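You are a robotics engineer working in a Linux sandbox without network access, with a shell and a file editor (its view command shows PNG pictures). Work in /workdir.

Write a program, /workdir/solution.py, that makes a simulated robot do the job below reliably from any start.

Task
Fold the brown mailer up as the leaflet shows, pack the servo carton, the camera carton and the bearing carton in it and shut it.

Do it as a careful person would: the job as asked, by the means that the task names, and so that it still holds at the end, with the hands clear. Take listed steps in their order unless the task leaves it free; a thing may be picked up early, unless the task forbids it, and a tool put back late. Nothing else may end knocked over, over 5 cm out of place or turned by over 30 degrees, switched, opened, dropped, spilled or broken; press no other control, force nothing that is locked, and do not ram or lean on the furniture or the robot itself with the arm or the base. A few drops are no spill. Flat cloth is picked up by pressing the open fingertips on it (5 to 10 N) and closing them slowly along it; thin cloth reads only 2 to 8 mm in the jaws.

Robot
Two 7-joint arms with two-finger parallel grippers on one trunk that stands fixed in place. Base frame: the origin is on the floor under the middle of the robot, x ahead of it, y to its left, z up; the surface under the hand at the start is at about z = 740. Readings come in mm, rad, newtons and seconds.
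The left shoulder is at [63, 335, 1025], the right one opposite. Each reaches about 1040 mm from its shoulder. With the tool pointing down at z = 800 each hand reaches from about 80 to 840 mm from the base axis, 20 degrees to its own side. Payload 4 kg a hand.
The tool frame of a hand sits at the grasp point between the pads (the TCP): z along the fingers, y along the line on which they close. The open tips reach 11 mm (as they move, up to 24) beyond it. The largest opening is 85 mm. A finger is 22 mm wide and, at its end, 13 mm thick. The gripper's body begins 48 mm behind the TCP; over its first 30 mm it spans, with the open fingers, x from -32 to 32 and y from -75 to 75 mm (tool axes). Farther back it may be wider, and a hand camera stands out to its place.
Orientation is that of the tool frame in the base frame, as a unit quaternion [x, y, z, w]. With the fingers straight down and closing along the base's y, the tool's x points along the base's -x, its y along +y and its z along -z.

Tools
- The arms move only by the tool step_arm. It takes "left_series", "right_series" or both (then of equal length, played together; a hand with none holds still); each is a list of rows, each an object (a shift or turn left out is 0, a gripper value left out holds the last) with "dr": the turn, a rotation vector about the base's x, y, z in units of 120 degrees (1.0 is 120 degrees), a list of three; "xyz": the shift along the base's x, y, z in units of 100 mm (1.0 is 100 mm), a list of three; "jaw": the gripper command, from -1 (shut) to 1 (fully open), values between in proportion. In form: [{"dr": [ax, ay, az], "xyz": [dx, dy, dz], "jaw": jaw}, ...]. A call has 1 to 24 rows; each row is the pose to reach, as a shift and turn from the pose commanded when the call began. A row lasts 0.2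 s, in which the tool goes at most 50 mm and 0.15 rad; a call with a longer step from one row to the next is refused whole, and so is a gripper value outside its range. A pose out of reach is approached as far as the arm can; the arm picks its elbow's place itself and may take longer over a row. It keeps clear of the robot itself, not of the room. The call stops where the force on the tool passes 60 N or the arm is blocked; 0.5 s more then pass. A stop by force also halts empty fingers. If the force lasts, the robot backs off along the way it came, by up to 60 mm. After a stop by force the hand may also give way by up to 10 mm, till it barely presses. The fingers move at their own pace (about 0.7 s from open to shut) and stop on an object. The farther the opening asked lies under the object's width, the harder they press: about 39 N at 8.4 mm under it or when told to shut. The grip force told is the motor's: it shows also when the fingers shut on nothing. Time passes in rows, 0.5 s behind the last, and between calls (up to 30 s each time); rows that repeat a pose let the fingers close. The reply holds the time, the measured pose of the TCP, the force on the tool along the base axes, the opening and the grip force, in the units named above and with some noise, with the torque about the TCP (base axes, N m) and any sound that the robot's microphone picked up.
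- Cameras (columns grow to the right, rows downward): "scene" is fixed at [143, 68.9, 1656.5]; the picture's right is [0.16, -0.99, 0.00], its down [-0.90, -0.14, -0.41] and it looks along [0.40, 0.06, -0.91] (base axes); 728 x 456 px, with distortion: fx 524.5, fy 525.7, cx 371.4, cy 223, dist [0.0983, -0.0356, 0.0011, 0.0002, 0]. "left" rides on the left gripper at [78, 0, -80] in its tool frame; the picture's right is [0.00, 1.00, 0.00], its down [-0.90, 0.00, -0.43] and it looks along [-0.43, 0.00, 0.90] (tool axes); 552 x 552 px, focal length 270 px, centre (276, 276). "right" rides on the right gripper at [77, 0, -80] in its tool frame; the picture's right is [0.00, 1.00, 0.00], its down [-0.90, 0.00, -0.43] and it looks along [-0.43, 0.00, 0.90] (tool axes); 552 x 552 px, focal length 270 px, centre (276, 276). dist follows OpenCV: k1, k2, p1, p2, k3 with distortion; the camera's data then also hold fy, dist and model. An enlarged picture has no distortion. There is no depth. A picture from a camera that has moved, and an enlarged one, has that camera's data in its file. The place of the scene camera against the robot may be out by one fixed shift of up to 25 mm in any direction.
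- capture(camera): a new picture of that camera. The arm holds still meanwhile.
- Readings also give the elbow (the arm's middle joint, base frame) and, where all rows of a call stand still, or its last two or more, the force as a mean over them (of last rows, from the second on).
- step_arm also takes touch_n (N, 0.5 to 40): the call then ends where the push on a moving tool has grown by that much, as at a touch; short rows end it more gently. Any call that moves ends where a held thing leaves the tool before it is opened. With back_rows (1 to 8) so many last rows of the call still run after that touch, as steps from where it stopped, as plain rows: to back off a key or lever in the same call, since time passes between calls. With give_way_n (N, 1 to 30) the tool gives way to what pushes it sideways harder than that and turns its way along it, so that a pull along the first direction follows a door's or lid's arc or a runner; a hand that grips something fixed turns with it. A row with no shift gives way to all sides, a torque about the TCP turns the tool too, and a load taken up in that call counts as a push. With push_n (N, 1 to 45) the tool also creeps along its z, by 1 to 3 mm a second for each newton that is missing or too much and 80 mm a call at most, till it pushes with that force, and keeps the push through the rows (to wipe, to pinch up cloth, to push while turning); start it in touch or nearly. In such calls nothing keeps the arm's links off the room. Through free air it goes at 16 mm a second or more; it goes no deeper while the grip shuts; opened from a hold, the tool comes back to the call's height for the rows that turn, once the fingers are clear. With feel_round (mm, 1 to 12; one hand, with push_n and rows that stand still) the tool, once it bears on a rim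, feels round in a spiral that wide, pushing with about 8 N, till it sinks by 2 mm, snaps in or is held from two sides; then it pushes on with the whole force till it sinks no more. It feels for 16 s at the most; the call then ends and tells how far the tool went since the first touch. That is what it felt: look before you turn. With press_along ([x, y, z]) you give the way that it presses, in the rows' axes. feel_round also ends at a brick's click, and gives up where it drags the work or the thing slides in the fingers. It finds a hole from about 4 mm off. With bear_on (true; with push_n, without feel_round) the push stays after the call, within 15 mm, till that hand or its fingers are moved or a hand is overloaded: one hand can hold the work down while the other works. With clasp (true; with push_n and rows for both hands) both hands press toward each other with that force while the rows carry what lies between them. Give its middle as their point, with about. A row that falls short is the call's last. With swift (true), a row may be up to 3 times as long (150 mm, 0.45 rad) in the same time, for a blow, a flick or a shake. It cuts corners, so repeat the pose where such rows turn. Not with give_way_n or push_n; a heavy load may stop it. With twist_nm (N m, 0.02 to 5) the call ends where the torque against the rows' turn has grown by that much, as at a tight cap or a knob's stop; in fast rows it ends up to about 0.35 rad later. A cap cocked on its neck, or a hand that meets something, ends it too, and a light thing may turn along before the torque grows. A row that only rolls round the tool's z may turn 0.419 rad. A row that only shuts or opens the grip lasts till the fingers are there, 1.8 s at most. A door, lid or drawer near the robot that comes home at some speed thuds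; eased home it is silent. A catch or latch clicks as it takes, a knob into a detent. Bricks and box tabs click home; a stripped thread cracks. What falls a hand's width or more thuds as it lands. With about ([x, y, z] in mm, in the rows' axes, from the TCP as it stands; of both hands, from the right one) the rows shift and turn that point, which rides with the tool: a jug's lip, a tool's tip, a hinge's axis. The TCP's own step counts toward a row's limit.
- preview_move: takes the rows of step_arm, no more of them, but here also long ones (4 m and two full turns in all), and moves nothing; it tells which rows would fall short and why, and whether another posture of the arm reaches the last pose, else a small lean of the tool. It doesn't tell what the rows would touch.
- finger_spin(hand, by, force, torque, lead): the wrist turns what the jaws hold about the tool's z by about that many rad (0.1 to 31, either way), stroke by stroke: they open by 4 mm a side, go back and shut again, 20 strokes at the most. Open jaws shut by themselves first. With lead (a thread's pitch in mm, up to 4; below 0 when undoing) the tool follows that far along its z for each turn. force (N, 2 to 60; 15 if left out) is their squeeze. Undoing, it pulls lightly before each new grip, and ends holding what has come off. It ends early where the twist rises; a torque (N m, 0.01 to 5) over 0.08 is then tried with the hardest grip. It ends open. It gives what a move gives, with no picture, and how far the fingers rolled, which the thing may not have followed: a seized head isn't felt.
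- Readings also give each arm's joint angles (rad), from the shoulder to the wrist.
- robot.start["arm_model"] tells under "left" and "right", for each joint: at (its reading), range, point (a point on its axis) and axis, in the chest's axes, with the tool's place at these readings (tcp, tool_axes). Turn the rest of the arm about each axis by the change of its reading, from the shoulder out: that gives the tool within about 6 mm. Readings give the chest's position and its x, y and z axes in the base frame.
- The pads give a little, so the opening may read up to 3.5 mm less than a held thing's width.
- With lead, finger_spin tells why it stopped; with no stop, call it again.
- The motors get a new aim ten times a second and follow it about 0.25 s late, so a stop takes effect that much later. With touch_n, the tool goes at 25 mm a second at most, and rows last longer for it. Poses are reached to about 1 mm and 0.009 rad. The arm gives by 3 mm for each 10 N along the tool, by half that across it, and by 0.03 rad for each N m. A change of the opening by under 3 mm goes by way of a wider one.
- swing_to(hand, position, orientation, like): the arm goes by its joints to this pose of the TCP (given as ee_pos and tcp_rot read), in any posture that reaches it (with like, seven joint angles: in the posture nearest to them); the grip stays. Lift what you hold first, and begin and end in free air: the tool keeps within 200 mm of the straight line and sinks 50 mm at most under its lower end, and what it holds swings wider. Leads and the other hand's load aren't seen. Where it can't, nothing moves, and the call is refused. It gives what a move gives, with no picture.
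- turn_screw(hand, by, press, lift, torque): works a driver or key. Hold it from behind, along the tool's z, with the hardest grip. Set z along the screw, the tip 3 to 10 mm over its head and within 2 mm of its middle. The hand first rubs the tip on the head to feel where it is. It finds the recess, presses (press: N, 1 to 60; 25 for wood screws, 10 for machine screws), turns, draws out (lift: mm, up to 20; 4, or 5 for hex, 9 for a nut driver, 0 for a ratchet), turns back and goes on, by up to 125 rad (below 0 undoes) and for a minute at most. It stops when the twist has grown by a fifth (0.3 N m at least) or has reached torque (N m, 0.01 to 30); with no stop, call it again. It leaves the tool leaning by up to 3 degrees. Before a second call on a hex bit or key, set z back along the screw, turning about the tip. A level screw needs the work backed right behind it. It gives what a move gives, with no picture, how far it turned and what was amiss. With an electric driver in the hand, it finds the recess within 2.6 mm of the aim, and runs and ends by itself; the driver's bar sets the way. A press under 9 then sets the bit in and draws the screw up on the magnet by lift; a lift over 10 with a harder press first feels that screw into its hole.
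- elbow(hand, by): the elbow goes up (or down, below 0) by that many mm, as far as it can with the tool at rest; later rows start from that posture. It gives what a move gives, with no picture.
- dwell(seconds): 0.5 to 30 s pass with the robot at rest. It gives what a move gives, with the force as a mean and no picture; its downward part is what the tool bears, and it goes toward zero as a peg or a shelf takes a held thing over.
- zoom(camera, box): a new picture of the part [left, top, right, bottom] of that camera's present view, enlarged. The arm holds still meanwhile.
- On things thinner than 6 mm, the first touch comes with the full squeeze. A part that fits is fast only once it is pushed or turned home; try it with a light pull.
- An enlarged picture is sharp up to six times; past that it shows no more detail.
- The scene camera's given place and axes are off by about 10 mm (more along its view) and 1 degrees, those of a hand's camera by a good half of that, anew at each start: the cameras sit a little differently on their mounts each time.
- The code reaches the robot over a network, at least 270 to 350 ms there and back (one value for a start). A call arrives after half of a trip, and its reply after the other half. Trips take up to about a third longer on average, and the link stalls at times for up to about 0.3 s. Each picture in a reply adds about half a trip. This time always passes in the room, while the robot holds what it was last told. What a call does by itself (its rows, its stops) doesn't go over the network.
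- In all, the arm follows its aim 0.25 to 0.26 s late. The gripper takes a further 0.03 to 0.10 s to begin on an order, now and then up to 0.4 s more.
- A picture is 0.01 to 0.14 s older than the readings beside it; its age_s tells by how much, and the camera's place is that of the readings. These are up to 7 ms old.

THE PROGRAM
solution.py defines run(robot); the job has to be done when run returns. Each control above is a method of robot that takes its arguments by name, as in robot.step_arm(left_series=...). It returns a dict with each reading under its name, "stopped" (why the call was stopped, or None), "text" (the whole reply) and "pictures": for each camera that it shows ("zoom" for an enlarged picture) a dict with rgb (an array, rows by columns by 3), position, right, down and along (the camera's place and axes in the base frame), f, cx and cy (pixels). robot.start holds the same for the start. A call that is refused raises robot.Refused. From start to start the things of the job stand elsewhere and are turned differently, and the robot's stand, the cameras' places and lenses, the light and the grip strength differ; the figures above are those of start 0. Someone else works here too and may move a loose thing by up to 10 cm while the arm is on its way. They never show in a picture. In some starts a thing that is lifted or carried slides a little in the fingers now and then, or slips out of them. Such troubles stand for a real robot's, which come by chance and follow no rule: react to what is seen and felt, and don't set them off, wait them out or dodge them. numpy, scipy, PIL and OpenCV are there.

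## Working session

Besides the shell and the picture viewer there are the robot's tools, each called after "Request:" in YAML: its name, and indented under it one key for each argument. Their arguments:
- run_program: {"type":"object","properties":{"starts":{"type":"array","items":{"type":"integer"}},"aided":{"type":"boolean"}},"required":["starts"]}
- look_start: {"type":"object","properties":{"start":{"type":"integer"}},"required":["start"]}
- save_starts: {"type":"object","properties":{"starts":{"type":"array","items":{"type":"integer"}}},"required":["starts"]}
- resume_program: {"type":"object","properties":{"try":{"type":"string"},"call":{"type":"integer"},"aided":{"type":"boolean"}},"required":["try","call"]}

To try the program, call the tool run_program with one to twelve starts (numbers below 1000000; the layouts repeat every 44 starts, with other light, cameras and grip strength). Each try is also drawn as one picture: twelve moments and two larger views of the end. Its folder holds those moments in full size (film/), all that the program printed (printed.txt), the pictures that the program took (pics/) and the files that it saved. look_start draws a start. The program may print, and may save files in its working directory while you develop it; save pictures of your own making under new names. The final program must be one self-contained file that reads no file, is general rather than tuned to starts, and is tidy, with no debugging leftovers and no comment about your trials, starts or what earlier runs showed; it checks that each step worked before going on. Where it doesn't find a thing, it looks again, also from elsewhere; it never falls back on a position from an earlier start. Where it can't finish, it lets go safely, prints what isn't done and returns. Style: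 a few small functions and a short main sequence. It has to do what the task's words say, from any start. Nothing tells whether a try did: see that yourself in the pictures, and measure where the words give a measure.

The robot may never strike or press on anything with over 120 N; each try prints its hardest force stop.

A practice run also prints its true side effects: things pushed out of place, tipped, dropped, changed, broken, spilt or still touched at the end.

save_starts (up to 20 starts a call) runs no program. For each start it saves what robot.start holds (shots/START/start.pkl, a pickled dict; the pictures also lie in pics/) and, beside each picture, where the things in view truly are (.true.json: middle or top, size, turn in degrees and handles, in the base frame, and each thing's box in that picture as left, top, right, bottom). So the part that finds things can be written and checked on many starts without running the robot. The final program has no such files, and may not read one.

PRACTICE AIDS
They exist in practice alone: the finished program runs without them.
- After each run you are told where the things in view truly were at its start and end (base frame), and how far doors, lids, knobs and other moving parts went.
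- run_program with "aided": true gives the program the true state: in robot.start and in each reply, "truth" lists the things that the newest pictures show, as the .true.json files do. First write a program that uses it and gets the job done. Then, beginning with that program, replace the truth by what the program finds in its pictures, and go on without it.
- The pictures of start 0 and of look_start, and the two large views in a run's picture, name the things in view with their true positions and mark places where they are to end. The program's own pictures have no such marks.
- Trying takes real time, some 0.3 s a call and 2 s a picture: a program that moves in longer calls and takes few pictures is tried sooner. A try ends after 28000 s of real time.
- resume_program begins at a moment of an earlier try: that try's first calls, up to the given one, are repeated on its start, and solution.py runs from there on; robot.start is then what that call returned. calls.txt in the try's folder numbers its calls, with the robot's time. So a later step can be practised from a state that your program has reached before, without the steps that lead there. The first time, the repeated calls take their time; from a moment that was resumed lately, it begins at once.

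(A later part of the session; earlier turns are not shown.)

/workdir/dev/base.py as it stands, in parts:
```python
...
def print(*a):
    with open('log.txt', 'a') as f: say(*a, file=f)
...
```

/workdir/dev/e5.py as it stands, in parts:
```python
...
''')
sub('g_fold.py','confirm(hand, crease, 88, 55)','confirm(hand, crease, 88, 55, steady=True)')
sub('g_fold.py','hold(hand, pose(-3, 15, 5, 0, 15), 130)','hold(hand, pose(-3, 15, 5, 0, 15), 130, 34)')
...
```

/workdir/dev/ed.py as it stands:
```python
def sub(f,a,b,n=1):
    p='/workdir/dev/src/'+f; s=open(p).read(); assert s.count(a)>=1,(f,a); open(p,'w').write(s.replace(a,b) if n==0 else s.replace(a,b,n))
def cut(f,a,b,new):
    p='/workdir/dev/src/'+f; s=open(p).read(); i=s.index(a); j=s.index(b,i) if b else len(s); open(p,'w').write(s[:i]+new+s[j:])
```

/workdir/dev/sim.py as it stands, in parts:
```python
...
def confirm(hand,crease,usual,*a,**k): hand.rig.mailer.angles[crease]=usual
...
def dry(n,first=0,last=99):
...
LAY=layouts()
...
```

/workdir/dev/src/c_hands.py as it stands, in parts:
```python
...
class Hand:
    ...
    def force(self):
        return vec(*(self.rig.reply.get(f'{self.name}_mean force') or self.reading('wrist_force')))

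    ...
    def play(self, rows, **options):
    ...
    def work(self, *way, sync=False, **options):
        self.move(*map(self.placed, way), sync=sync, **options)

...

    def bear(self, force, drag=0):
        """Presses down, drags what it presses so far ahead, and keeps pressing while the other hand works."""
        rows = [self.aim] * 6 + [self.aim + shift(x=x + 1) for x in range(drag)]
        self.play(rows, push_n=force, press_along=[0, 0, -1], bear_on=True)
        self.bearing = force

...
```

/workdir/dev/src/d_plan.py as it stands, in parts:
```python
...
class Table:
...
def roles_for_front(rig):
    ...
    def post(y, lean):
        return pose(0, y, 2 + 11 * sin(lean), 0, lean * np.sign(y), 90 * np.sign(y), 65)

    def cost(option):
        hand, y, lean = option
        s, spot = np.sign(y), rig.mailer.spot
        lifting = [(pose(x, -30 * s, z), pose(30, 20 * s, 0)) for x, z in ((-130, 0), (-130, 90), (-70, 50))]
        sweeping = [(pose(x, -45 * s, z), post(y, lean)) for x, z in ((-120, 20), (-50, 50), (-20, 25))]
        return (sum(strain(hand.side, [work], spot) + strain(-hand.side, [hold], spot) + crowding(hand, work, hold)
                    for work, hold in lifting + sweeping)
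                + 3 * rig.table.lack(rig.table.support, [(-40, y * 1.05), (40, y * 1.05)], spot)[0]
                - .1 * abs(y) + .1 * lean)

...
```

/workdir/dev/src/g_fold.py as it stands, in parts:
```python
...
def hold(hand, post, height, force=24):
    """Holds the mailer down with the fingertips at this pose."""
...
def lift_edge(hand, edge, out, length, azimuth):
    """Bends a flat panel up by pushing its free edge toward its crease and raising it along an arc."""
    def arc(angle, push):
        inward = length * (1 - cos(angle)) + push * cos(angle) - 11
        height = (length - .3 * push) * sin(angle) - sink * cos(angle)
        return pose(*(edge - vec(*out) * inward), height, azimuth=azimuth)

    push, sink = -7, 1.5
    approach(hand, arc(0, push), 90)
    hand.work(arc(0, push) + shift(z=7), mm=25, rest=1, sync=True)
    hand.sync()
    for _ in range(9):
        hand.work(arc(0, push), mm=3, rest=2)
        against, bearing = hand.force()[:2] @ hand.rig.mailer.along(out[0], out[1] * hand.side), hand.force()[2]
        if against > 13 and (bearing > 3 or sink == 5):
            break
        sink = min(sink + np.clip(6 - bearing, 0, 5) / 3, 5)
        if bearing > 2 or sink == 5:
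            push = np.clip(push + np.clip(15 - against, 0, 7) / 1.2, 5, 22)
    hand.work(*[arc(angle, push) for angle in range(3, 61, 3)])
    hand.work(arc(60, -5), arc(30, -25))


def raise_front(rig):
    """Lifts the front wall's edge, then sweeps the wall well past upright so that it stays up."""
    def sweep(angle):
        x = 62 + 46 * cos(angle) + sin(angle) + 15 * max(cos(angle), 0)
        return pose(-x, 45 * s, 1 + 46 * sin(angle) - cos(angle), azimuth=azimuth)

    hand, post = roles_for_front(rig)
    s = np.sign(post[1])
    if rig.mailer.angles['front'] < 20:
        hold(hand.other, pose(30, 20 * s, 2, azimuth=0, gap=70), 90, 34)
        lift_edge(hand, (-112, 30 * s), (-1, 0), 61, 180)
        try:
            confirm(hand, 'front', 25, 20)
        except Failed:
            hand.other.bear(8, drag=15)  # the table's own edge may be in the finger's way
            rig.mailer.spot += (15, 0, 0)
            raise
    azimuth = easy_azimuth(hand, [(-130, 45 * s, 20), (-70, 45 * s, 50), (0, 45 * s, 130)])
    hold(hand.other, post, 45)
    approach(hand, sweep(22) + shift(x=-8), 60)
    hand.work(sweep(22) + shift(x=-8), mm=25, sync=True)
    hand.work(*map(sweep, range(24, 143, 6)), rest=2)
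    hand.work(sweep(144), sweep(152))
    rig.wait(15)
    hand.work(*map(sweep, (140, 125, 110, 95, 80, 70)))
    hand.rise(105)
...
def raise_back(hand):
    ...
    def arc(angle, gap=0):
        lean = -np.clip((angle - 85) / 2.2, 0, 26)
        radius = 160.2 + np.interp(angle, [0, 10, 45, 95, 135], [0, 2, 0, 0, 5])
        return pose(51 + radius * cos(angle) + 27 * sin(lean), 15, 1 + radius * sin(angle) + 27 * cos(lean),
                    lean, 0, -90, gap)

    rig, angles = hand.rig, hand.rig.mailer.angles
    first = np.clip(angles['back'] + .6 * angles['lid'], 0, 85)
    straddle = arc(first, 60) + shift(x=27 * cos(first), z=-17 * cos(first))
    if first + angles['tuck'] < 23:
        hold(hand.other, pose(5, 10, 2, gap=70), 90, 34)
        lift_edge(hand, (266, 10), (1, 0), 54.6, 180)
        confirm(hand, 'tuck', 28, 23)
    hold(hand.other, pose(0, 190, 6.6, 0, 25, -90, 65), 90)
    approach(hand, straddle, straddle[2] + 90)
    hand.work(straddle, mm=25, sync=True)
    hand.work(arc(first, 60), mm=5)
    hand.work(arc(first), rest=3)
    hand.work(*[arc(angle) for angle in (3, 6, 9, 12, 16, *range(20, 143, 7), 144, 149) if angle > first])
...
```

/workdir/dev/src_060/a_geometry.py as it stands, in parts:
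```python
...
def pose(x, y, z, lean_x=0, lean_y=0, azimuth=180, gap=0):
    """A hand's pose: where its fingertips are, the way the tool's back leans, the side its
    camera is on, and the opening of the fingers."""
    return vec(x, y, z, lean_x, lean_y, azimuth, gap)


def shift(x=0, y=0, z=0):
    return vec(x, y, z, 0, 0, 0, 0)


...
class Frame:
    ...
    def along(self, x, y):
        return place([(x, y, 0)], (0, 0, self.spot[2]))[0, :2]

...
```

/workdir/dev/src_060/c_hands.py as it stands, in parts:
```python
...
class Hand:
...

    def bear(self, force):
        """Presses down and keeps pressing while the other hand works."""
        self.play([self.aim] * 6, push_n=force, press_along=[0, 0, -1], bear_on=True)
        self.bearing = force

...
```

```bash
cd /workdir/dev; cp -r src src_067; sed -n 80,140p sim.py; python3 - <<'E'
from ed import *
sub('g_fold.py','''        hold(hand.other, pose(30, 20 * s, 2, azimuth=0, gap=70), 90, 34)
        lift_edge(hand, (-112, 30 * s), (-1, 0), 61, 180)
        try:
            confirm(hand, 'front', 25, 20)
        except Failed:
            hand.other.bear(8, drag=15)  # the table's own edge may be in the finger's way
            rig.mailer.spot += (15, 0, 0)
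            raise
''','''        hold(hand.other, pose(25, -30 * s, 5, 15, 0, post[5]), 90, 34)
        lift_edge(hand, (-112, 30 * s), (-1, 0), 61, 180)
        confirm(hand, 'front', 25, 20)
''')
sub('g_fold.py','hold(hand.other, pose(5, 10, 2, gap=70), 90, 34)','hold(hand.other, pose(25, -10, 5, -15, 0, -90), 90, 34)')
sub('d_plan.py','pose(30, 20 * s, 0)) for x, z','pose(25, -30 * s, 0, 15)) for x, z')
sub('c_hands.py','''    def bear(self, force, drag=0):
        """Presses down, drags what it presses so far ahead, and keeps pressing while the other hand works."""
        rows = [self.aim] * 6 + [self.aim + shift(x=x + 1) for x in range(drag)]
        self.play(rows, push_n=force,''','''    def bear(self, force):
        """Presses down, and keeps pressing while the other hand works."""
        self.play([self.aim] * 6, push_n=force,''')
cut('g_fold.py','    for _ in range(9):\n        hand.work(arc(0, push)','    hand.work(*[arc(angle, push) for angle in range(3, 61','''    for _ in range(13):
        hand.work(arc(0, push), mm=3, rest=2)
        against, bearing = hand.force()[:2] @ hand.rig.mailer.along(out[0], out[1] * hand.side), hand.force()[2]
        if against > 13 and (bearing > 3 or sink == 5):
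            break
        sink = min(sink + np.clip(6 - bearing, 0, 5) / 3, 5)
        if bearing > 2 or (sink == 5 and push > -7):
            push = np.clip(push + np.clip(15 - against, 0, 7) / 1.2, 5, 22)
        elif sink == 5:  # the table ends short of the finger, so it feels for it closer to the panel
            push, sink = -2, 1.5
            hand.work(arc(0, -7) + shift(z=6), arc(0, push) + shift(z=6), mm=5, rest=1)
''')
E
sed -n '/^def lift_edge/,/^def raise_front/p' src/g_fold.py
```

```text
            m=Mailer(*M['centre'][:2],wrap(M['yaw']+90)); fit(views,m,list(cams.values()),(24,20,14,14,8,8,4,3,3)); learn_casts(views,m)
            out.append(dict(start={k:v for k,v in s.items() if k!='pictures'},spot=m.spot,mat=mat_seen(views,m),cart={nm:(*T[nm+' carton']['centre'][:2],T[nm+' carton']['yaw']) for nm in CARTONS}))
        pickle.dump(out,open('dev/layouts.pk','wb'))
    return pickle.load(open('dev/layouts.pk','rb'))
Rig.view=lambda s,c:None
def look(rig,views,*a): pass
def confirm(hand,crease,usual,*a,**k): hand.rig.mailer.angles[crease]=usual
def seek_carton(*a): pass
def find_carton(views,m,name,w):
    k=getattr(m,"k",0); m.k=k+1
    return Frame(*m.at(*[(16,-10),(16,-48),(-10,14),(-10,52),(4,5)][min(k,4)],0)[:3])
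def survey(rig):
    for hand in rig.hands: hand.swing(home(hand))
    for hand in rig.hands: views_around(hand)
    rig.mailer=Mailer(*rig.L['spot']); rig.table=Table(*rig.L['mat']); rig.cartons={k:Frame(*v) for k,v in rig.L['cart'].items()}
Hand.is_free=lambda s:True
if os.path.exists('dev/sim_patch.py'): exec(open('dev/sim_patch.py').read())
def dry(n,first=0,last=99):
    L=LAY[n]; robot=Fake(L['start']); rig=Rig(robot); rig.L=L; robot.rig=rig
    for k,(step,*args) in enumerate(list_steps(rig)[:last]):
        robot.key='%d %s'%(k,step.__name__[:11])
        if 0<k<first:
            if k==6: rig.mailer.spot=rig.table.sides_place
            continue
        try: step(*args)
        except Failed as e: robot.rec.setdefault(robot.key,{})['FAIL']=-1; robot.why=str(e)
    return robot.rec,robot.t,rig.table.sides_place,robot.trace
LIM={'j1':15,'j2':15,'j3':15,'j4':4,'j5':15,'j6':12,'j7':15,'sing':20,'elbow':200,'short':-2,'arms':8,'hands':0,'swing':-25,'like':-10,'FAIL':0}
LAY=layouts()
if __name__=='__main__':
    a=(sys.argv[1] if len(sys.argv)>1 else '0:99').split(':'); ns=[int(v) for v in sys.argv[2:]] or range(44)
    with mp.Pool() as p: res=p.starmap(dry,[(n,int(a[0]),int(a[1])) for n in ns])
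    pickle.dump(dict(zip(ns,res)),open('dev/sim.pk','wb'))
    for key in res[0][0]:
        if key.startswith('0 ') and int(a[0]): continue
        out=[]
        for k in sorted({k for r in res for k in r[0].get(key,{})}):
            bad=sorted((round(r[0][key][k]),n) for n,r in zip(ns,res) if r[0].get(key,{}).get(k,1e9)<LIM[k.lstrip('LR') if k!='FAIL' else k])
            if bad: out.append('%s(%d) %s'%(k,len(bad),' '.join('%d@%d'%b for b in bad[:3])))
        print(key,'|',' | '.join(out))
    print('time',np.mean([r[1] for r in res]).round())
def lift_edge(hand, edge, out, length, azimuth):
    """Bends a flat panel up by pushing its free edge toward its crease and raising it along an arc."""
    def arc(angle, push):
        inward = length * (1 - cos(angle)) + push * cos(angle) - 11
        height = (length - .3 * push) * sin(angle) - sink * cos(angle)
        return pose(*(edge - vec(*out) * inward), height, azimuth=azimuth)

    push, sink = -7, 1.5
    approach(hand, arc(0, push), 90)
    hand.work(arc(0, push) + shift(z=7), mm=25, rest=1, sync=True)
    hand.sync()
    for _ in range(13):
        hand.work(arc(0, push), mm=3, rest=2)
        against, bearing = hand.force()[:2] @ hand.rig.mailer.along(out[0], out[1] * hand.side), hand.force()[2]
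        if against > 13 and (bearing > 3 or sink == 5):
            break
        sink = min(sink + np.clip(6 - bearing, 0, 5) / 3, 5)
        if bearing > 2 or (sink == 5 and push > -7):
            push = np.clip(push + np.clip(15 - against, 0, 7) / 1.2, 5, 22)
        elif sink == 5:  # the table ends short of the finger, so it feels for it closer to the panel
            push, sink = -2, 1.5
            hand.work(arc(0, -7) + shift(z=6), arc(0, push) + shift(z=6), mm=5, rest=1)
    hand.work(*[arc(angle, push) for angle in range(3, 61, 3)])
    hand.work(arc(60, -5), arc(30, -25))


def raise_front(rig):
```

```bash
cd /workdir; time python3 dev/sim.py 0:6 2>&1 | cut -c1-700
```

```text
0 survey | swing(43) -214@2 -211@10 -163@32
1 make_room | Rj7(3) 7@38 9@4 12@42
2 raise_front | FAIL(1) -1@22 | Lj4(1) 2@25 | Lj6(8) 5@20 6@40 7@36 | Lj7(14) 7@28 8@25 8@43 | Rj4(1) -20@22 | Rj7(10) -14@22 -3@11 2@16 | Rshort(1) -19@22 | arms(5) -17@4 0@14 0@33 | hands(3) -17@4 0@14 0@33 | swing(3) -33@11 -28@0 -27@16
3 make_room | Rj4(1) -100@22 | Rj6(1) 2@22 | Rj7(1) -30@22 | swing(1) -431@22
4 move_on | Lj6(6) 10@36 10@38 10@40
5 raise_back | Lj4(1) 3@43 | Rj6(5) 11@15 11@29 11@31
time 448.0
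real	1m8.577s
user	2m6.396s
sys	0m0.272s
```

```bash
cd /workdir; mv dev/src dev/src_new; cp -r dev/src_067 dev/src; sed -i "s/hand.other.bear(8, drag=15).*/pass/" dev/src/g_fold.py; python3 dev/sim.py 0:6 2>&1 | cut -c1-700; rm -r dev/src; mv dev/src_new dev/src
cat > dev/k9.py <<'E'
import sys; sys.argv=sys.argv[:1]+['0:3']+sys.argv[1:]
sys.path.insert(0,'/workdir/dev')
import sim
for n in map(int,sys.argv[2:]):
    rec,t,_,tr=sim.dry(n,0,3); L=sim.LAY[n]; print('==',n,L['spot'].round())
    tr=[x for x in tr if x[0].startswith('2 ')]
    last=None
    for i,x in enumerate(tr):
        nxt=tr[i+1] if i+1<len(tr) else None
        if len(x)>4 or nxt is None or nxt[1]!=x[1] or (len(x)==4 and x[3]<8 and i%4==0): print(i,*x[1:])
E
python3 dev/k9.py 22 4 14 | cut -c1-200
```

```text
0 survey | swing(43) -214@2 -211@10 -163@32
1 make_room | Rj7(3) 7@38 9@4 12@42
2 raise_front | Lj4(1) 2@25 | Lj6(8) 5@20 7@36 7@38 | Lj7(12) 6@11 6@28 9@25 | Rj7(4) 7@12 7@15 8@23 | arms(3) -13@20 0@33 1@9 | hands(2) -13@20 0@33
3 make_room | 
4 move_on | Lj6(5) 10@36 10@38 11@12
5 raise_back | Lj4(1) 3@43 | Rj6(3) 11@22 12@18 12@36
time 420.0
== 22 [537. 194. -49.]
12 right [ 37  81 -88   7  72  98 175] 311
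== 4 [340. 229. -31.]
0 left SWING 0 [ -77.   52. -111.  102.   48.   99.  144.] [ -79.   49. -108.  102.   46.   95. -147.] [ 370.  470. 1031.]
30 left [ -15   71  -76  113   63   77 -149] 154
40 right [ 52  67 -67  60  59  83  43] -9
41 right [ 52  67 -67  60  59  83  43] -9
44 left [ -15   71  -76  113   63   77 -149] -9
47 left [ -15   71  -76  113   63   77 -149] -9
48 right [ 52  68 -66  61  60  81  42] -7
52 right [ 52  73 -64  64  63  75  41] -16
56 left [ -15   71  -76  113   63   77 -149] -16
58 left [ -15   71  -76  113   63   77 -149] -16
60 right [ 52  74 -64  64  63  75  40] -16
63 right [ 52  74 -64  64  63  75  40] -16
64 left [ -15   71  -76  113   63   77 -149] -16
68 left [ -15   71  -76  113   63   77 -149] -16
69 left [ -15   71  -76  113   63   77 -149] -16
72 right [ 52  74 -64  64  63  75  40] -16
76 left [ -15   71  -76  113   63   77 -149] -16
78 left [ -15   71  -76  113   63   77 -149] -16
80 right [ 52  74 -64  64  63  75  40] -17
81 right [ 52  74 -64  64  63  75  40] -17
84 left [ -15   71  -76  113   63   77 -149] -17
87 left [ -15   71  -76  113   63   77 -149] -17
88 right [ 52  74 -64  64  63  75  40] -16
91 right [ 52  73 -64  64  63  75  41] -12
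92 left [ -15   71  -76  113   63   77 -149] -12
96 left [ -15   71  -76  113   63   77 -149] -12
97 left [ -15   71  -76  113   63   77 -149] -12
100 right [ 52  74 -64  65  63  75  41] -12
102 right [ 52  74 -64  65  63  75  41] -12
104 left [ -15   71  -76  113   63   77 -149] -12
108 left [ -15   71  -76  113   63   77 -149] -12
111 right [ 52  74 -64  65  63  75  41] -12
112 left [ -15   71  -76  113   63   77 -149] -12
116 left [ -15   71  -76  113   63   77 -149] -12
117 left [ -15   71  -76  113   63   77 -149] -12
120 right [ 52  74 -64  65  63  74  40] -12
124 left [ -15   71  -76  113   63   77 -149] -12
126 left [ -15   71  -76  113   63   77 -149] -12
128 right [ 51  74 -64  65  63  74  41] -8
131 right [ 51  74 -64  65  63  74  41] -6
132 left [ -15   71  -76  113   63   77 -149] -6
136 left [ -15   71  -76  113   63   77 -149] -6
137 left [ -15   71  -76  113   63   77 -149] -6
140 right [ 50  74 -64  66  63  74  41] -1
141 right [ 50  74 -64  66  63  74  41] -1
144 left [ -15   71  -76  113   63   77 -149] -1
147 left [ -15   71  -76  113   63   77 -149] -1
148 right [ 50  74 -64  66  63  74  41] 1
151 right [ 49  74 -64  66  63  74  41] 3
152 left [ -15   71  -76  113   63   77 -149] 3
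156 left [ -15   71  -76  113   63   77 -149] 3
157 left [ -15   71  -76  113   63   77 -149] 3
160 right [ 49  74 -64  66  63  74  42] 6
161 right [ 49  74 -64  66  63  74  42] 6
164 left [ -15   71  -76  113   63   77 -149] 6
167 left [ -15   71  -76  113   63   77 -149] 6
168 right [ 49  74 -64  66  63  74  42] 6
170 right [ 49  74 -64  66  63  74  42] 6
172 left [ -15   71  -76  113   63   77 -149] 6
176 left [ -15   71  -76  113   63   77 -149] 6
179 right [ 49  74 -64  66  63  74  42] 6
180 left [ -15   71  -76  113   63   77 -149] 6
184 left [ -15   71  -76  113   63   77 -149] 6
185 left [ -15   71  -76  113   63   77 -149] 6
188 right [ 49  74 -64  66  63  74  42] 6
192 left [ -15   71  -76  113   63   77 -149] 6
194 left [ -15   71  -76  113   63   77 -149] 6
196 right [ 49  73 -64  66  63  74  42] 5
200 right [ 48  72 -64  66  63  75  42] 6
215 right [ 46  69 -66  66  61  78  44] 21
221 left [ -15   71  -76  113   63   77 -149] 21
224 right [ 53  71 -65  63  61  78  41] -15
225 right [ 53  71 -65  63  61  78  41] -15
228 left [ -15   71  -76  113   63   77 -149] -15
232 left [ -16   67  -80  112   58   80 -147] -15
255 left [ -52   74  -80  118   80   74 -122] 44
257 right [ 53  69 -66  61  60  81  42] 43
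263 left [ -52   74  -80  118   80   74 -122] 43
265 right [ 51  68 -66  66  60  79  40] 56
271 left [ -52   74  -80  118   80   74 -122] 56
273 right [ 51  71 -64  68  62  75  38] 55
279 left [ -52   74  -80  118   80   74 -122] 55
301 right [ 39  69 -66  73  62  75  45] 114
307 left [ -52   74  -80  118   80   74 -122] 114
310 right [ 38  70 -66  74  62  74  45] 112
316 left [ -52   74  -80  118   80   74 -122] 112
323 right [ 45  69 -66  70  61  77  42] 99
329 left [ -52   74  -80  118   80   74 -122] 99
332 right [ 46  64 -68  67  58  83  44] 98
338 left [ -52   74  -80  118   80   74 -122] 98
341 right [ 36  62 -70  68  57  84  51] 118
347 left [ -52   74  -80  118   80   74 -122] 118
356 right [ -13   48 -101   94   48   95   93] 389
367 left SWING 0 [ -55.   63.  -92.  113.   65.   81. -115.] [-56.  62. -91. 113.  64.  80. 148.] [432. 383. 868.]
374 left [ -79   48 -107  102   45   95  149] 433
== 14 [421. 298. -20.]
0 left SWING 0 [ -77.   52. -111.  102.   48.   99.  144.] [ -79.   49. -108.  102.   46.   95. -137.] [ 370.  470. 1031.]
28 left [ -26   73  -75  101   64   82 -138] 265
40 right [ 56  73 -68  36  63  91  71] 12
46 left [ -26   73  -75  101   64   82 -138] 12
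48 right [ 55  76 -67  40  64  87  69] 7
51 right [ 55  79 -66  42  65  83  68] 3
52 left [ -26   73  -75  101   64   82 -138] 3
56 left [ -26   73  -75  101   64   82 -138] 3
57 left [ -26   73  -75  101   64   82 -138] 3
60 right [ 55  80 -66  42  65  83  68] 3
62 right [ 55  80 -66  42  65  83  68] 3
64 left [ -26   73  -75  101   64   82 -138] 3
68 left [ -26   73  -75  101   64   82 -138] 3
71 right [ 55  80 -66  42  65  82  68] 4
72 left [ -26   73  -75  101   64   82 -138] 4
76 left [ -26   73  -75  101   64   82 -138] 4
77 left [ -26   73  -75  101   64   82 -138] 4
80 right [ 55  80 -66  42  65  82  68] 4
84 left [ -26   73  -75  101   64   82 -138] 4
86 left [ -26   73  -75  101   64   82 -138] 4
88 right [ 55  79 -66  42  65  83  68] 3
90 right [ 54  79 -66  42  65  83  68] 7
92 left [ -26   73  -75  101   64   82 -138] 7
96 left [ -26   73  -75  101   64   82 -138] 7
101 right [ 54  80 -66  42  65  83  68] 8
107 left [ -26   73  -75  101   64   82 -138] 8
110 right [ 54  80 -66  42  65  82  68] 8
116 left [ -26   73  -75  101   64   82 -138] 8
119 right [ 54  80 -66  42  65  82  68] 8
125 left [ -26   73  -75  101   64   82 -138] 8
130 right [ 54  80 -66  42  65  82  69] 14
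136 left [ -26   73  -75  101   64   82 -138] 14
140 right [ 53  80 -66  42  65  82  69] 19
146 left [ -26   73  -75  101   64   82 -138] 19
150 right [ 53  80 -66  42  65  82  70] 22
156 left [ -26   73  -75  101   64   82 -138] 22
160 right [ 52  80 -66  42  65  82  70] 26
166 left [ -26   73  -75  101   64   82 -138] 26
169 right [ 52  80 -66  42  65  82  70] 26
175 left [ -26   73  -75  101   64   82 -138] 26
178 right [ 52  80 -66  42  65  82  70] 26
184 left [ -26   73  -75  101   64   82 -138] 26
187 right [ 52  80 -66  42  65  82  70] 26
193 left [ -26   73  -75  101   64   82 -138] 26
214 right [ 52  76 -67  39  64  87  73] 36
220 left [ -26   73  -75  101   64   82 -138] 36
224 right [ 56  77 -67  41  64  85  68] 0
228 left [ -26   73  -75  101   64   82 -138] 0
254 left [ -59   75  -79  105   78   76 -114] 86
256 right [ 56  75 -68  39  63  88  69] 90
262 left [ -59   75  -79  105   78   76 -114] 90
264 right [ 53  74 -68  45  63  87  66] 103
270 left [ -59   75  -79  105   78   76 -114] 103
272 right [ 52  77 -67  47  65  83  65] 97
278 left [ -59   75  -79  105   78   76 -114] 97
300 right [ 45  77 -68  44  65  85  75] 114
306 left [ -59   75  -79  105   78   76 -114] 114
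309 right [ 45  77 -67  44  65  84  76] 112
315 left [ -59   75  -79  105   78   76 -114] 112
322 right [ 49  75 -68  45  64  85  70] 129
328 left [ -59   75  -79  105   78   76 -114] 129
331 right [ 51  71 -69  41  62  91  72] 133
337 left [ -59   75  -79  105   78   76 -114] 133
340 right [ 46  71 -69  34  63  95  83] 118
346 left [ -59   75  -79  105   78   76 -114] 118
356 right [-13  47 -99  94  47  94  94] 434
367 left SWING 0 [ -60.   65.  -88.  101.   66.   84. -109.] [-60.  64. -87. 101.  65.  82. 148.] [481. 468. 868.]
374 left [ -79   48 -107  102   45   95  149] 433
```

```bash
cd /workdir/dev; python3 - <<'E'
from ed import *
sub('g_fold.py','pose(25, -30 * s, 5, 15, 0, post[5])','pose(30, -27 * s, 6, 4, 18 * s, 0)')
sub('g_fold.py','pose(25, -10, 5, -15, 0, -90)','pose(5, -12, 5, -4, 15)')
sub('d_plan.py','pose(25, -30 * s, 0, 15)) for x, z','pose(30, -27 * s, 0, 4, 18 * s)) for x, z')
E
cd ..; python3 dev/sim.py 0:6 2>&1 | cut -c1-700; dev/mk 0: fail=6 extra=dev/x_shut.py; cat dev/x_shut.py
```

```text
0 survey | swing(43) -214@2 -211@10 -163@32
1 make_room | Rj7(3) 7@38 9@4 12@42
2 raise_front | Lj4(1) 2@25 | Lj6(11) 5@20 6@1 6@33 | Lj7(9) 4@28 6@11 6@25 | Rj7(10) 3@32 4@6 6@29 | swing(5) -40@42 -38@29 -36@32
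3 make_room | 
4 move_on | Lj6(8) 9@33 10@1 10@36
5 raise_back | Lj4(1) 3@43 | Rj6(4) 11@22 12@18 12@36
time 458.0
1583 lines 20:16

_shut = shut
def shut(hand):
    w = Hand.work
    def peek(self, *way, **k):
        w(self, *way, **k)
        if self is hand and hand.rig.station is None:
            f = self.force()
            self.rig.view('scene'); self.rig.view('left')
            log('PEEK', local(self), ' '.join('%s %.0f' % (short(c), D.truth[tname(c)]['now']) for c in ('front', 'back', 'lid', 'tuck', 'left wing', 'right wing') if tname(c) in D.truth and D.n - D.truth[tname(c)]['n'] < 3),
                [place([(*(D.truth[c + ' carton']['centre'][:2] - tspot()[:2]), D.truth[c + ' carton']['centre'][2] - 740)], (0, 0, -tspot()[2]))[0].round() for c in CARTONS if D.n - D.truth[c + ' carton']['n'] < 3])
    Hand.work = peek
    try: _shut(hand)
    finally: Hand.work = w
```

Request:
run_program:
  starts: [13,15,0,66,38,14,10,54,69,25,29,4]
  aided: true

```text
start 13: the program ran to its end; ended at 1019 s after 492 calls; force stops 0; side effects: none; picture: runs/068_start13/film.png
truly, at the start (base frame, mm): brown mailer middle [377.0, 102.0, 741.0], turned -96.0 degrees; servo carton middle [315.0, -152.0, 750.0], turned -42.0 degrees; brown mailer inside top [381.0, 102.0, 742.0], turned -96.0 degrees; camera carton middle [420.0, -191.0, 748.0], turned 140.0 degrees; bearing carton middle [536.0, -194.0, 748.0], turned 143.0 degrees; brown mailer left lid wing middle [548.0, 185.0, 741.0], turned to 0.0 degrees (shut 90.0, open 0.0); brown mailer left back ear middle [467.0, 200.0, 741.0], turned to 0.0 degrees (shut 90.0, open 0.0); brown mailer lid middle [538.0, 86.0, 741.0], turned to -0.0 degrees (shut 90.0, open 0.0); brown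 mailer back wall middle [458.0, 94.0, 741.0], turned to -0.0 degrees (shut 90.0, open 0.0); brown mailer tuck flap middle [614.0, 78.0, 741.0], turned to -0.0 degrees (shut 90.0, open 0.0); brown mailer left outer wall middle [389.0, 219.0, 741.0], turned to -0.0 degrees (shut 90.0, open 0.0); brown mailer left wall top middle [392.0, 252.0, 741.0], turned to -0.0 degrees (shut 90.0, open 0.0); brown mailer right lid wing middle [528.0, -13.0, 741.0], turned to 0.0 degrees (shut 90.0, open 0.0); leaflet middle [793.0, 161.0, 873.0], turned -85.0 degrees; brown mailer left inner wall middle [395.0, 284.0, 741.0], turned to -0.0 degrees (shut 90.0, open 0.0); brown mailer right back ear middle [446.0, -12.0, 741.0], turned to 0.0 degrees (shut 90.0, open 0.0)
truly, at the end (base frame, mm): brown mailer middle [444.0, 102.0, 741.0], turned -80.0 degrees; servo carton middle [462.0, -7.0, 750.0], turned 10.0 degrees; brown mailer inside top [448.0, 103.0, 742.0], turned -80.0 degrees; camera carton middle [431.0, 57.0, 750.0], turned -166.0 degrees; bearing carton middle [425.0, 147.0, 750.0], turned 180.0 degrees; brown mailer right lid wing middle [522.0, 15.0, 852.0], turned to 1.1 degrees (shut 90.0, open 0.0); brown mailer right wall top middle [459.0, 19.0, 802.0], turned to 85.5 degrees (shut 90.0, open 0.0); brown mailer tuck flap middle [511.0, 114.0, 928.0], turned to 1.9 degrees (shut 90.0, open 0.0); claw link middle [345.0, 495.0, 757.0], turned -90.0 degrees; gear arm middle [410.0, 495.0, 757.0], turned -90.0 degrees; brown mailer right front ear middle [428.0, 14.0, 772.0], turned to 89.4 degrees (shut 90.0, open 0.0); pin cap middle [345.0, 418.0, 752.0], turned 90.0 degrees; pin cap middle [410.0, 418.0, 752.0], turned 90.0 degrees; brown mailer right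 outer wall middle [460.0, 16.0, 772.0], turned to 89.5 degrees (shut 90.0, open 0.0); brown mailer right inner wall middle [458.0, 22.0, 773.0], turned to 93.8 degrees (shut 90.0, open 0.0); parts board middle [460.0, 470.0, 747.0], turned -90.0 degrees
truly, parts that move: brown mailer left lid wing turns from 90 (shut) to 0 (open) degrees: 0 at the start, 0 to 0.1 on the way, 0.1 at the end; brown mailer left back ear turns from 90 (shut) to 0 (open) degrees: 0 at the start, -1 to 150.1 on the way, 89.4 at the end; brown mailer lid turns from 90 (shut) to 0 (open) degrees: -0 at the start, -0.2 to 13.3 on the way, -0.1 at the end; brown mailer back wall turns from 90 (shut) to 0 (open) degrees: -0 at the start, -0.1 to 92.4 on the way, 84.6 at the end; brown mailer tuck flap turns from 90 (shut) to 0 (open) degrees: -0 at the start, -36.6 to 89.1 on the way, 1.9 at the end; brown mailer left outer wall turns from 90 (shut) to 0 (open) degrees: -0 at the start, -0.1 to 90.6 on the way, 89.5 at the end; brown mailer left wall top turns from 90 (shut) to 0 (open) degrees: -0 at the start, -3.2 to 87.6 on the way, 86.8 at the end; brown mailer right lid wing turns from 90 (shut) to 0 (open) degrees: 0 at the start, 0 to 2.7 on the way, 1.1 at the end
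put_in: the servo carton is not in the fingers
put_in: the right hand falls short of its aim
put_in: the right hand falls short of its aim
put_in: the servo carton is not in the fingers
Not done: put_in, fold_wing, fold_tuck, fold_wing, shut

start 15: the program ran to its end; ended at 1491 s after 670 calls; force stops 0; side effects: none; picture: runs/068_start15/film.png
truly, at the start (base frame, mm): brown mailer middle [545.0, 145.0, 741.0], turned -24.0 degrees; servo carton middle [550.0, -118.0, 750.0], turned -84.0 degrees; brown mailer inside top [546.0, 149.0, 742.0], turned -24.0 degrees; camera carton middle [618.0, -88.0, 748.0], turned -5.0 degrees; bearing carton middle [673.0, -157.0, 748.0], turned -165.0 degrees; brown mailer left back ear middle [480.0, 262.0, 741.0], turned to 0.0 degrees (shut 90.0, open 0.0); brown mailer left outer wall middle [437.0, 194.0, 741.0], turned to -0.0 degrees (shut 90.0, open 0.0); brown mailer back wall middle [578.0, 220.0, 741.0], turned to -0.0 degrees (shut 90.0, open 0.0); brown mailer left wall top middle [407.0, 207.0, 741.0], turned to -0.0 degrees (shut 90.0, open 0.0); brown mailer left lid wing middle [521.0, 334.0, 741.0], turned to 0.0 degrees (shut 90.0, open 0.0); brown mailer left inner wall middle [378.0, 221.0, 741.0], turned to -0.0 degrees (shut 90.0, open 0.0); brown mailer left front ear middle [414.0, 117.0, 741.0], turned to -0.0 degrees (shut 90.0, open 0.0); brown mailer lid middle [611.0, 293.0, 741.0], turned to -0.0 degrees (shut 90.0, open 0.0); blue plug middle [578.0, -335.0, 745.0], turned -90.0 degrees; brown mailer front wall middle [511.0, 71.0, 741.0], turned to 0.0 degrees (shut 90.0, open 0.0); blue lead middle [471.0, -365.0, 742.0]
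truly, at the end (base frame, mm): brown mailer right wall top middle [520.0, 69.0, 802.0], turned to 87.3 degrees (shut 90.0, open 0.0); parts board middle [510.0, 520.0, 747.0], turned -90.0 degrees; brown mailer right front ear middle [492.0, 61.0, 770.0], turned to 89.4 degrees (shut 90.0, open 0.0); brown mailer right outer wall middle [521.0, 66.0, 772.0], turned to 89.5 degrees (shut 90.0, open 0.0); brown mailer right inner wall middle [519.0, 72.0, 773.0], turned to 92.1 degrees (shut 90.0, open 0.0); brown mailer left wall top middle [474.0, 232.0, 802.0], turned to 89.3 degrees (shut 90.0, open 0.0); brown mailer right lid wing middle [525.0, 79.0, 778.0], turned to 92.6 degrees (shut 90.0, open 0.0); gear cover middle [588.0, 478.0, 756.0], turned -90.0 degrees; right claw finger middle [582.0, 562.0, 764.0], turned -90.0 degrees; brown mailer front wall middle [447.0, 136.0, 771.0], turned to 89.0 degrees (shut 90.0, open 0.0); brown mailer tuck flap middle [454.0, 138.0, 773.0], turned to 81.4 degrees (shut 90.0, open 0.0); brown mailer left outer wall middle [473.0, 234.0, 772.0], turned to 89.5 degrees (shut 90.0, open 0.0); brown mailer lid middle [505.0, 153.0, 800.0], turned to 97.5 degrees (shut 90.0, open 0.0); brown mailer left lid wing middle [484.0, 227.0, 778.0], turned to 89.0 degrees (shut 90.0, open 0.0); brown mailer left inner wall middle [475.0, 229.0, 772.0], turned to 90.0 degrees (shut 90.0, open 0.0); brown mailer left back ear middle [505.0, 240.0, 772.0], turned to 89.4 degrees (shut 90.0, open 0.0)
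truly, parts that move: brown mailer left back ear turns from 90 (shut) to 0 (open) degrees: 0 at the start, -1.1 to 145.7 on the way, 89.4 at the end; brown mailer left outer wall turns from 90 (shut) to 0 (open) degrees: -0 at the start, -0.1 to 90.5 on the way, 89.5 at the end; brown mailer back wall turns from 90 (shut) to 0 (open) degrees: -0 at the start, -0.1 to 92.4 on the way, 83.7 at the end; brown mailer left wall top turns from 90 (shut) to 0 (open) degrees: -0 at the start, -3.5 to 90.3 on the way, 89.3 at the end; brown mailer left lid wing turns from 90 (shut) to 0 (open) degrees: 0 at the start, 0 to 160.6 on the way, 89 at the end; brown mailer left inner wall turns from 90 (shut) to 0 (open) degrees: -0 at the start, -0 to 127 on the way, 90 at the end; brown mailer left front ear turns from 90 (shut) to 0 (open) degrees: -0 at the start, -16.8 to 146.2 on the way, 89.4 at the end; brown mailer lid turns from 90 (shut) to 0 (open) degrees: -0 at the start, -4 to 97.6 on the way, 97.5 at the end
shut: the lid does not go down
shut: the lid does not go down
The mailer is folded, packed and shut.

start 0: the program ran to its end; ended at 1281 s after 578 calls; force stops 0; side effects: none; picture: runs/068_start0/film.png
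truly, at the start (base frame, mm): brown mailer middle [421.0, 215.0, 741.0], turned -74.0 degrees; servo carton middle [624.0, -18.0, 750.0], turned 59.0 degrees; brown mailer inside top [425.0, 216.0, 742.0], turned -74.0 degrees; camera carton middle [632.0, -144.0, 748.0], turned -15.0 degrees; bearing carton middle [488.0, -90.0, 748.0], turned -54.0 degrees; brown mailer left back ear middle [468.0, 340.0, 741.0], turned to 0.0 degrees (shut 90.0, open 0.0); brown mailer left lid wing middle [549.0, 356.0, 741.0], turned to 0.0 degrees (shut 90.0, open 0.0); brown mailer back wall middle [499.0, 238.0, 741.0], turned to -0.0 degrees (shut 90.0, open 0.0); brown mailer lid middle [576.0, 260.0, 741.0], turned to -0.0 degrees (shut 90.0, open 0.0); brown mailer left outer wall middle [388.0, 328.0, 741.0], turned to -0.0 degrees (shut 90.0, open 0.0); brown mailer left wall top middle [379.0, 360.0, 741.0], turned to -0.0 degrees (shut 90.0, open 0.0); brown mailer left inner wall middle [370.0, 391.0, 741.0], turned to -0.0 degrees (shut 90.0, open 0.0); brown mailer tuck flap middle [650.0, 282.0, 741.0], turned to -0.0 degrees (shut 90.0, open 0.0); pin cap middle [460.0, 518.0, 752.0], turned 90.0 degrees; gear cover middle [588.0, 528.0, 756.0], turned -90.0 degrees; brown mailer left front ear middle [315.0, 295.0, 741.0], turned to -0.0 degrees (shut 90.0, open 0.0)
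truly, at the end (base frame, mm): brown mailer middle [498.0, 197.0, 741.0], turned -82.0 degrees; pin cap middle [395.0, 518.0, 752.0], turned 90.0 degrees; pin cap middle [460.0, 518.0, 752.0], turned 90.0 degrees; claw link middle [395.0, 595.0, 757.0], turned -90.0 degrees; gear arm middle [460.0, 595.0, 757.0], turned -90.0 degrees; brown mailer left wall top middle [487.0, 281.0, 802.0], turned to 86.0 degrees (shut 90.0, open 0.0); parts board middle [510.0, 570.0, 747.0], turned -90.0 degrees; brown mailer left outer wall middle [486.0, 284.0, 772.0], turned to 89.6 degrees (shut 90.0, open 0.0); brown mailer left inner wall middle [487.0, 278.0, 773.0], turned to 93.3 degrees (shut 90.0, open 0.0); brown mailer right wall top middle [510.0, 114.0, 802.0], turned to 87.3 degrees (shut 90.0, open 0.0); gear cover middle [588.0, 528.0, 756.0], turned -90.0 degrees; brown mailer right outer wall middle [511.0, 111.0, 772.0], turned to 89.6 degrees (shut 90.0, open 0.0); brown mailer right lid wing middle [510.0, 122.0, 777.0], turned to 92.3 degrees (shut 90.0, open 0.0); brown mailer right inner wall middle [510.0, 117.0, 773.0], turned to 92.0 degrees (shut 90.0, open 0.0); right claw finger middle [582.0, 612.0, 764.0], turned -90.0 degrees; blue lead middle [471.0, -315.0, 742.0]
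truly, parts that move: brown mailer left back ear turns from 90 (shut) to 0 (open) degrees: 0 at the start, -1 to 152.7 on the way, 90 at the end; brown mailer left lid wing turns from 90 (shut) to 0 (open) degrees: 0 at the start, 0 to 164.9 on the way, 91.3 at the end; brown mailer back wall turns from 90 (shut) to 0 (open) degrees: -0 at the start, -0.1 to 92.4 on the way, 90.8 at the end; brown mailer lid turns from 90 (shut) to 0 (open) degrees: -0 at the start, -4.9 to 91.6 on the way, 91.5 at the end; brown mailer left outer wall turns from 90 (shut) to 0 (open) degrees: -0 at the start, -0 to 90.6 on the way, 89.6 at the end; brown mailer left wall top turns from 90 (shut) to 0 (open) degrees: -0 at the start, -3.1 to 88.6 on the way, 86 at the end; brown mailer left inner wall turns from 90 (shut) to 0 (open) degrees: -0 at the start, -0 to 127.1 on the way, 93.3 at the end; brown mailer tuck flap turns from 90 (shut) to 0 (open) degrees: -0 at the start, -36.6 to 115.5 on the way, 88 at the end
The mailer is folded, packed and shut.

start 66: the program ran to its end; ended at 1184 s after 564 calls; force stops 0; side effects: none; picture: runs/068_start66/film.png
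truly, at the start (base frame, mm): brown mailer middle [537.0, 191.0, 741.0], turned -138.0 degrees; servo carton middle [454.0, -123.0, 750.0], turned 54.0 degrees; brown mailer inside top [539.0, 188.0, 742.0], turned -138.0 degrees; camera carton middle [742.0, -167.0, 748.0], turned 144.0 degrees; bearing carton middle [658.0, -143.0, 748.0], turned 157.0 degrees; brown mailer right lid wing middle [570.0, 4.0, 741.0], turned to 0.0 degrees (shut 90.0, open 0.0); brown mailer right front ear middle [404.0, 180.0, 741.0], turned to -0.0 degrees (shut 90.0, open 0.0); brown mailer right outer wall middle [449.0, 113.0, 741.0], turned to -0.0 degrees (shut 90.0, open 0.0); brown mailer right wall top middle [424.0, 91.0, 741.0], turned to -0.0 degrees (shut 90.0, open 0.0); brown mailer right inner wall middle [400.0, 70.0, 741.0], turned to -0.0 degrees (shut 90.0, open 0.0); brown mailer front wall middle [483.0, 252.0, 741.0], turned to 0.0 degrees (shut 90.0, open 0.0); blue plug middle [629.0, -385.0, 745.0], turned -90.0 degrees; blue lead middle [521.0, -415.0, 742.0]; brown mailer right back ear middle [510.0, 61.0, 741.0], turned to 0.0 degrees (shut 90.0, open 0.0); brown mailer tuck flap middle [695.0, 13.0, 741.0], turned to -0.0 degrees (shut 90.0, open 0.0); brown mailer back wall middle [591.0, 130.0, 741.0], turned to -0.0 degrees (shut 90.0, open 0.0)
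truly, at the end (base frame, mm): brown mailer middle [473.0, 142.0, 741.0], turned -78.0 degrees; claw link middle [445.0, 495.0, 757.0], turned -90.0 degrees; pin cap middle [445.0, 418.0, 752.0], turned 90.0 degrees; brown mailer right wall top middle [491.0, 59.0, 802.0], turned to 86.9 degrees (shut 90.0, open 0.0); gear arm middle [510.0, 495.0, 757.0], turned -90.0 degrees; pin cap middle [510.0, 418.0, 752.0], turned 90.0 degrees; brown mailer right lid wing middle [491.0, 67.0, 779.0], turned to 90.8 degrees (shut 90.0, open 0.0); brown mailer right outer wall middle [491.0, 57.0, 772.0], turned to 89.6 degrees (shut 90.0, open 0.0); brown mailer right inner wall middle [490.0, 63.0, 773.0], turned to 92.4 degrees (shut 90.0, open 0.0); brown mailer left wall top middle [456.0, 225.0, 802.0], turned to 84.0 degrees (shut 90.0, open 0.0); parts board middle [560.0, 470.0, 747.0], turned -90.0 degrees; brown mailer lid middle [475.0, 143.0, 801.0], turned to 91.5 degrees (shut 90.0, open 0.0); brown mailer tuck flap middle [426.0, 132.0, 774.0], turned to 88.1 degrees (shut 90.0, open 0.0); brown mailer front wall middle [424.0, 132.0, 771.0], turned to 91.2 degrees (shut 90.0, open 0.0); brown mailer left outer wall middle [455.0, 227.0, 772.0], turned to 89.6 degrees (shut 90.0, open 0.0); brown mailer left lid wing middle [459.0, 218.0, 779.0], turned to 91.2 degrees (shut 90.0, open 0.0)
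truly, parts that move: brown mailer right lid wing turns from 90 (shut) to 0 (open) degrees: 0 at the start, 0 to 164.9 on the way, 90.8 at the end; brown mailer right front ear turns from 90 (shut) to 0 (open) degrees: -0 at the start, -20.6 to 148.5 on the way, 89.4 at the end; brown mailer right outer wall turns from 90 (shut) to 0 (open) degrees: -0 at the start, -1.5 to 90.5 on the way, 89.6 at the end; brown mailer right wall top turns from 90 (shut) to 0 (open) degrees: -0 at the start, -3.1 to 90.1 on the way, 86.9 at the end; brown mailer right inner wall turns from 90 (shut) to 0 (open) degrees: -0 at the start, -0 to 129 on the way, 92.4 at the end; brown mailer front wall turns from 90 (shut) to 0 (open) degrees: 0 at the start, 0 to 147.3 on the way, 91.2 at the end; brown mailer right back ear turns from 90 (shut) to 0 (open) degrees: 0 at the start, -7.6 to 145.7 on the way, 89.4 at the end; brown mailer tuck flap turns from 90 (shut) to 0 (open) degrees: -0 at the start, -36.6 to 117.8 on the way, 88.1 at the end
The mailer is folded, packed and shut.

start 38: the program ran to its end; ended at 1220 s after 568 calls; force stops 0; side effects: none; picture: runs/068_start38/film.png
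truly, at the start (base frame, mm): brown mailer middle [447.0, 71.0, 741.0], turned -74.0 degrees; servo carton middle [470.0, -198.0, 750.0], turned -14.0 degrees; brown mailer inside top [450.0, 72.0, 742.0], turned -74.0 degrees; camera carton middle [765.0, -127.0, 748.0], turned 114.0 degrees; bearing carton middle [591.0, -87.0, 748.0], turned -78.0 degrees; brown mailer left back ear middle [493.0, 196.0, 741.0], turned to 0.0 degrees (shut 90.0, open 0.0); brown mailer left lid wing middle [574.0, 212.0, 741.0], turned to 0.0 degrees (shut 90.0, open 0.0); brown mailer left outer wall middle [413.0, 184.0, 741.0], turned to -0.0 degrees (shut 90.0, open 0.0); brown mailer left wall top middle [404.0, 216.0, 741.0], turned to -0.0 degrees (shut 90.0, open 0.0); brown mailer back wall middle [525.0, 94.0, 741.0], turned to -0.0 degrees (shut 90.0, open 0.0); brown mailer left inner wall middle [395.0, 247.0, 741.0], turned to -0.0 degrees (shut 90.0, open 0.0); brown mailer lid middle [602.0, 117.0, 741.0], turned to -0.0 degrees (shut 90.0, open 0.0); brown mailer left front ear middle [340.0, 151.0, 741.0], turned to -0.0 degrees (shut 90.0, open 0.0); brown mailer tuck flap middle [675.0, 138.0, 741.0], turned to -0.0 degrees (shut 90.0, open 0.0); blue lead middle [471.0, -415.0, 742.0]; blue plug middle [579.0, -385.0, 745.0], turned -90.0 degrees
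truly, at the end (base frame, mm): brown mailer middle [472.0, 144.0, 741.0], turned -78.0 degrees; claw link middle [395.0, 495.0, 757.0], turned -90.0 degrees; pin cap middle [395.0, 418.0, 752.0], turned 90.0 degrees; gear arm middle [460.0, 495.0, 757.0], turned -90.0 degrees; pin cap middle [460.0, 418.0, 752.0], turned 90.0 degrees; brown mailer right wall top middle [489.0, 62.0, 802.0], turned to 87.1 degrees (shut 90.0, open 0.0); parts board middle [510.0, 470.0, 747.0], turned -90.0 degrees; brown mailer right outer wall middle [490.0, 59.0, 772.0], turned to 89.6 degrees (shut 90.0, open 0.0); brown mailer right lid wing middle [490.0, 69.0, 777.0], turned to 90.2 degrees (shut 90.0, open 0.0); brown mailer right inner wall middle [489.0, 65.0, 773.0], turned to 92.2 degrees (shut 90.0, open 0.0); brown mailer left wall top middle [455.0, 227.0, 802.0], turned to 87.6 degrees (shut 90.0, open 0.0); right claw finger middle [582.0, 512.0, 764.0], turned -90.0 degrees; brown mailer lid middle [473.0, 145.0, 800.0], turned to 92.2 degrees (shut 90.0, open 0.0); brown mailer front wall middle [422.0, 134.0, 771.0], turned to 90.3 degrees (shut 90.0, open 0.0); brown mailer tuck flap middle [425.0, 135.0, 771.0], turned to 87.3 degrees (shut 90.0, open 0.0); gear cover middle [588.0, 428.0, 756.0], turned -90.0 degrees
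truly, parts that move: brown mailer left back ear turns from 90 (shut) to 0 (open) degrees: 0 at the start, -1 to 150.2 on the way, 91.1 at the end; brown mailer left lid wing turns from 90 (shut) to 0 (open) degrees: 0 at the start, 0 to 164.7 on the way, 90.8 at the end; brown mailer left outer wall turns from 90 (shut) to 0 (open) degrees: -0 at the start, -0 to 90.6 on the way, 89.5 at the end; brown mailer left wall top turns from 90 (shut) to 0 (open) degrees: -0 at the start, -3.2 to 88.8 on the way, 87.6 at the end; brown mailer back wall turns from 90 (shut) to 0 (open) degrees: -0 at the start, -0 to 142.1 on the way, 90.2 at the end; brown mailer left inner wall turns from 90 (shut) to 0 (open) degrees: -0 at the start, -0 to 127.5 on the way, 91.7 at the end; brown mailer lid turns from 90 (shut) to 0 (open) degrees: -0 at the start, -3.5 to 92.3 on the way, 92.2 at the end; brown mailer left front ear turns from 90 (shut) to 0 (open) degrees: -0 at the start, -13.9 to 156.9 on the way, 91.1 at the end
The mailer is folded, packed and shut.

start 14: the program ran to its end; ended at 1269 s after 586 calls; force stops 0; side effects: none; picture: runs/068_start14/film.png
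truly, at the start (base frame, mm): brown mailer middle [423.0, 299.0, 741.0], turned -109.0 degrees; servo carton middle [405.0, -16.0, 750.0], turned -57.0 degrees; brown mailer inside top [427.0, 298.0, 742.0], turned -109.0 degrees; camera carton middle [483.0, -92.0, 748.0], turned 90.0 degrees; bearing carton middle [542.0, -15.0, 748.0], turned 90.0 degrees; gear cover middle [538.0, 578.0, 756.0], turned -90.0 degrees; brown mailer left inner wall middle [484.0, 472.0, 741.0], turned to -0.0 degrees (shut 90.0, open 0.0); brown mailer left wall top middle [473.0, 441.0, 741.0], turned to -0.0 degrees (shut 90.0, open 0.0); pin cap middle [410.0, 568.0, 752.0], turned 90.0 degrees; brown mailer left outer wall middle [462.0, 410.0, 741.0], turned to -0.0 degrees (shut 90.0, open 0.0); brown mailer left back ear middle [534.0, 373.0, 741.0], turned to 0.0 degrees (shut 90.0, open 0.0); parts board middle [460.0, 620.0, 747.0], turned -90.0 degrees; right claw finger middle [532.0, 662.0, 764.0], turned -90.0 degrees; brown mailer left front ear middle [383.0, 426.0, 741.0], turned to -0.0 degrees (shut 90.0, open 0.0); gear arm middle [410.0, 645.0, 757.0], turned -90.0 degrees; pin cap middle [345.0, 568.0, 752.0], turned 90.0 degrees
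truly, at the end (base frame, mm): brown mailer middle [498.0, 195.0, 741.0], turned -81.0 degrees; pin cap middle [345.0, 568.0, 752.0], turned 90.0 degrees; brown mailer left wall top middle [485.0, 279.0, 802.0], turned to 84.4 degrees (shut 90.0, open 0.0); claw link middle [345.0, 645.0, 757.0], turned -90.0 degrees; parts board middle [460.0, 620.0, 747.0], turned -90.0 degrees; blue lead middle [421.0, -265.0, 742.0]; gear cover middle [538.0, 578.0, 756.0], turned -90.0 degrees; brown mailer left outer wall middle [484.0, 282.0, 772.0], turned to 89.6 degrees (shut 90.0, open 0.0); brown mailer right wall top middle [511.0, 112.0, 802.0], turned to 84.6 degrees (shut 90.0, open 0.0); brown mailer left inner wall middle [485.0, 276.0, 773.0], turned to 94.9 degrees (shut 90.0, open 0.0); blue plug middle [529.0, -235.0, 745.0], turned -90.0 degrees; brown mailer right outer wall middle [512.0, 109.0, 772.0], turned to 89.6 degrees (shut 90.0, open 0.0); brown mailer right lid wing middle [512.0, 120.0, 777.0], turned to 90.7 degrees (shut 90.0, open 0.0); brown mailer right inner wall middle [511.0, 115.0, 773.0], turned to 94.7 degrees (shut 90.0, open 0.0); right claw finger middle [532.0, 662.0, 764.0], turned -90.0 degrees; brown mailer lid middle [499.0, 196.0, 800.0], turned to 92.3 degrees (shut 90.0, open 0.0)
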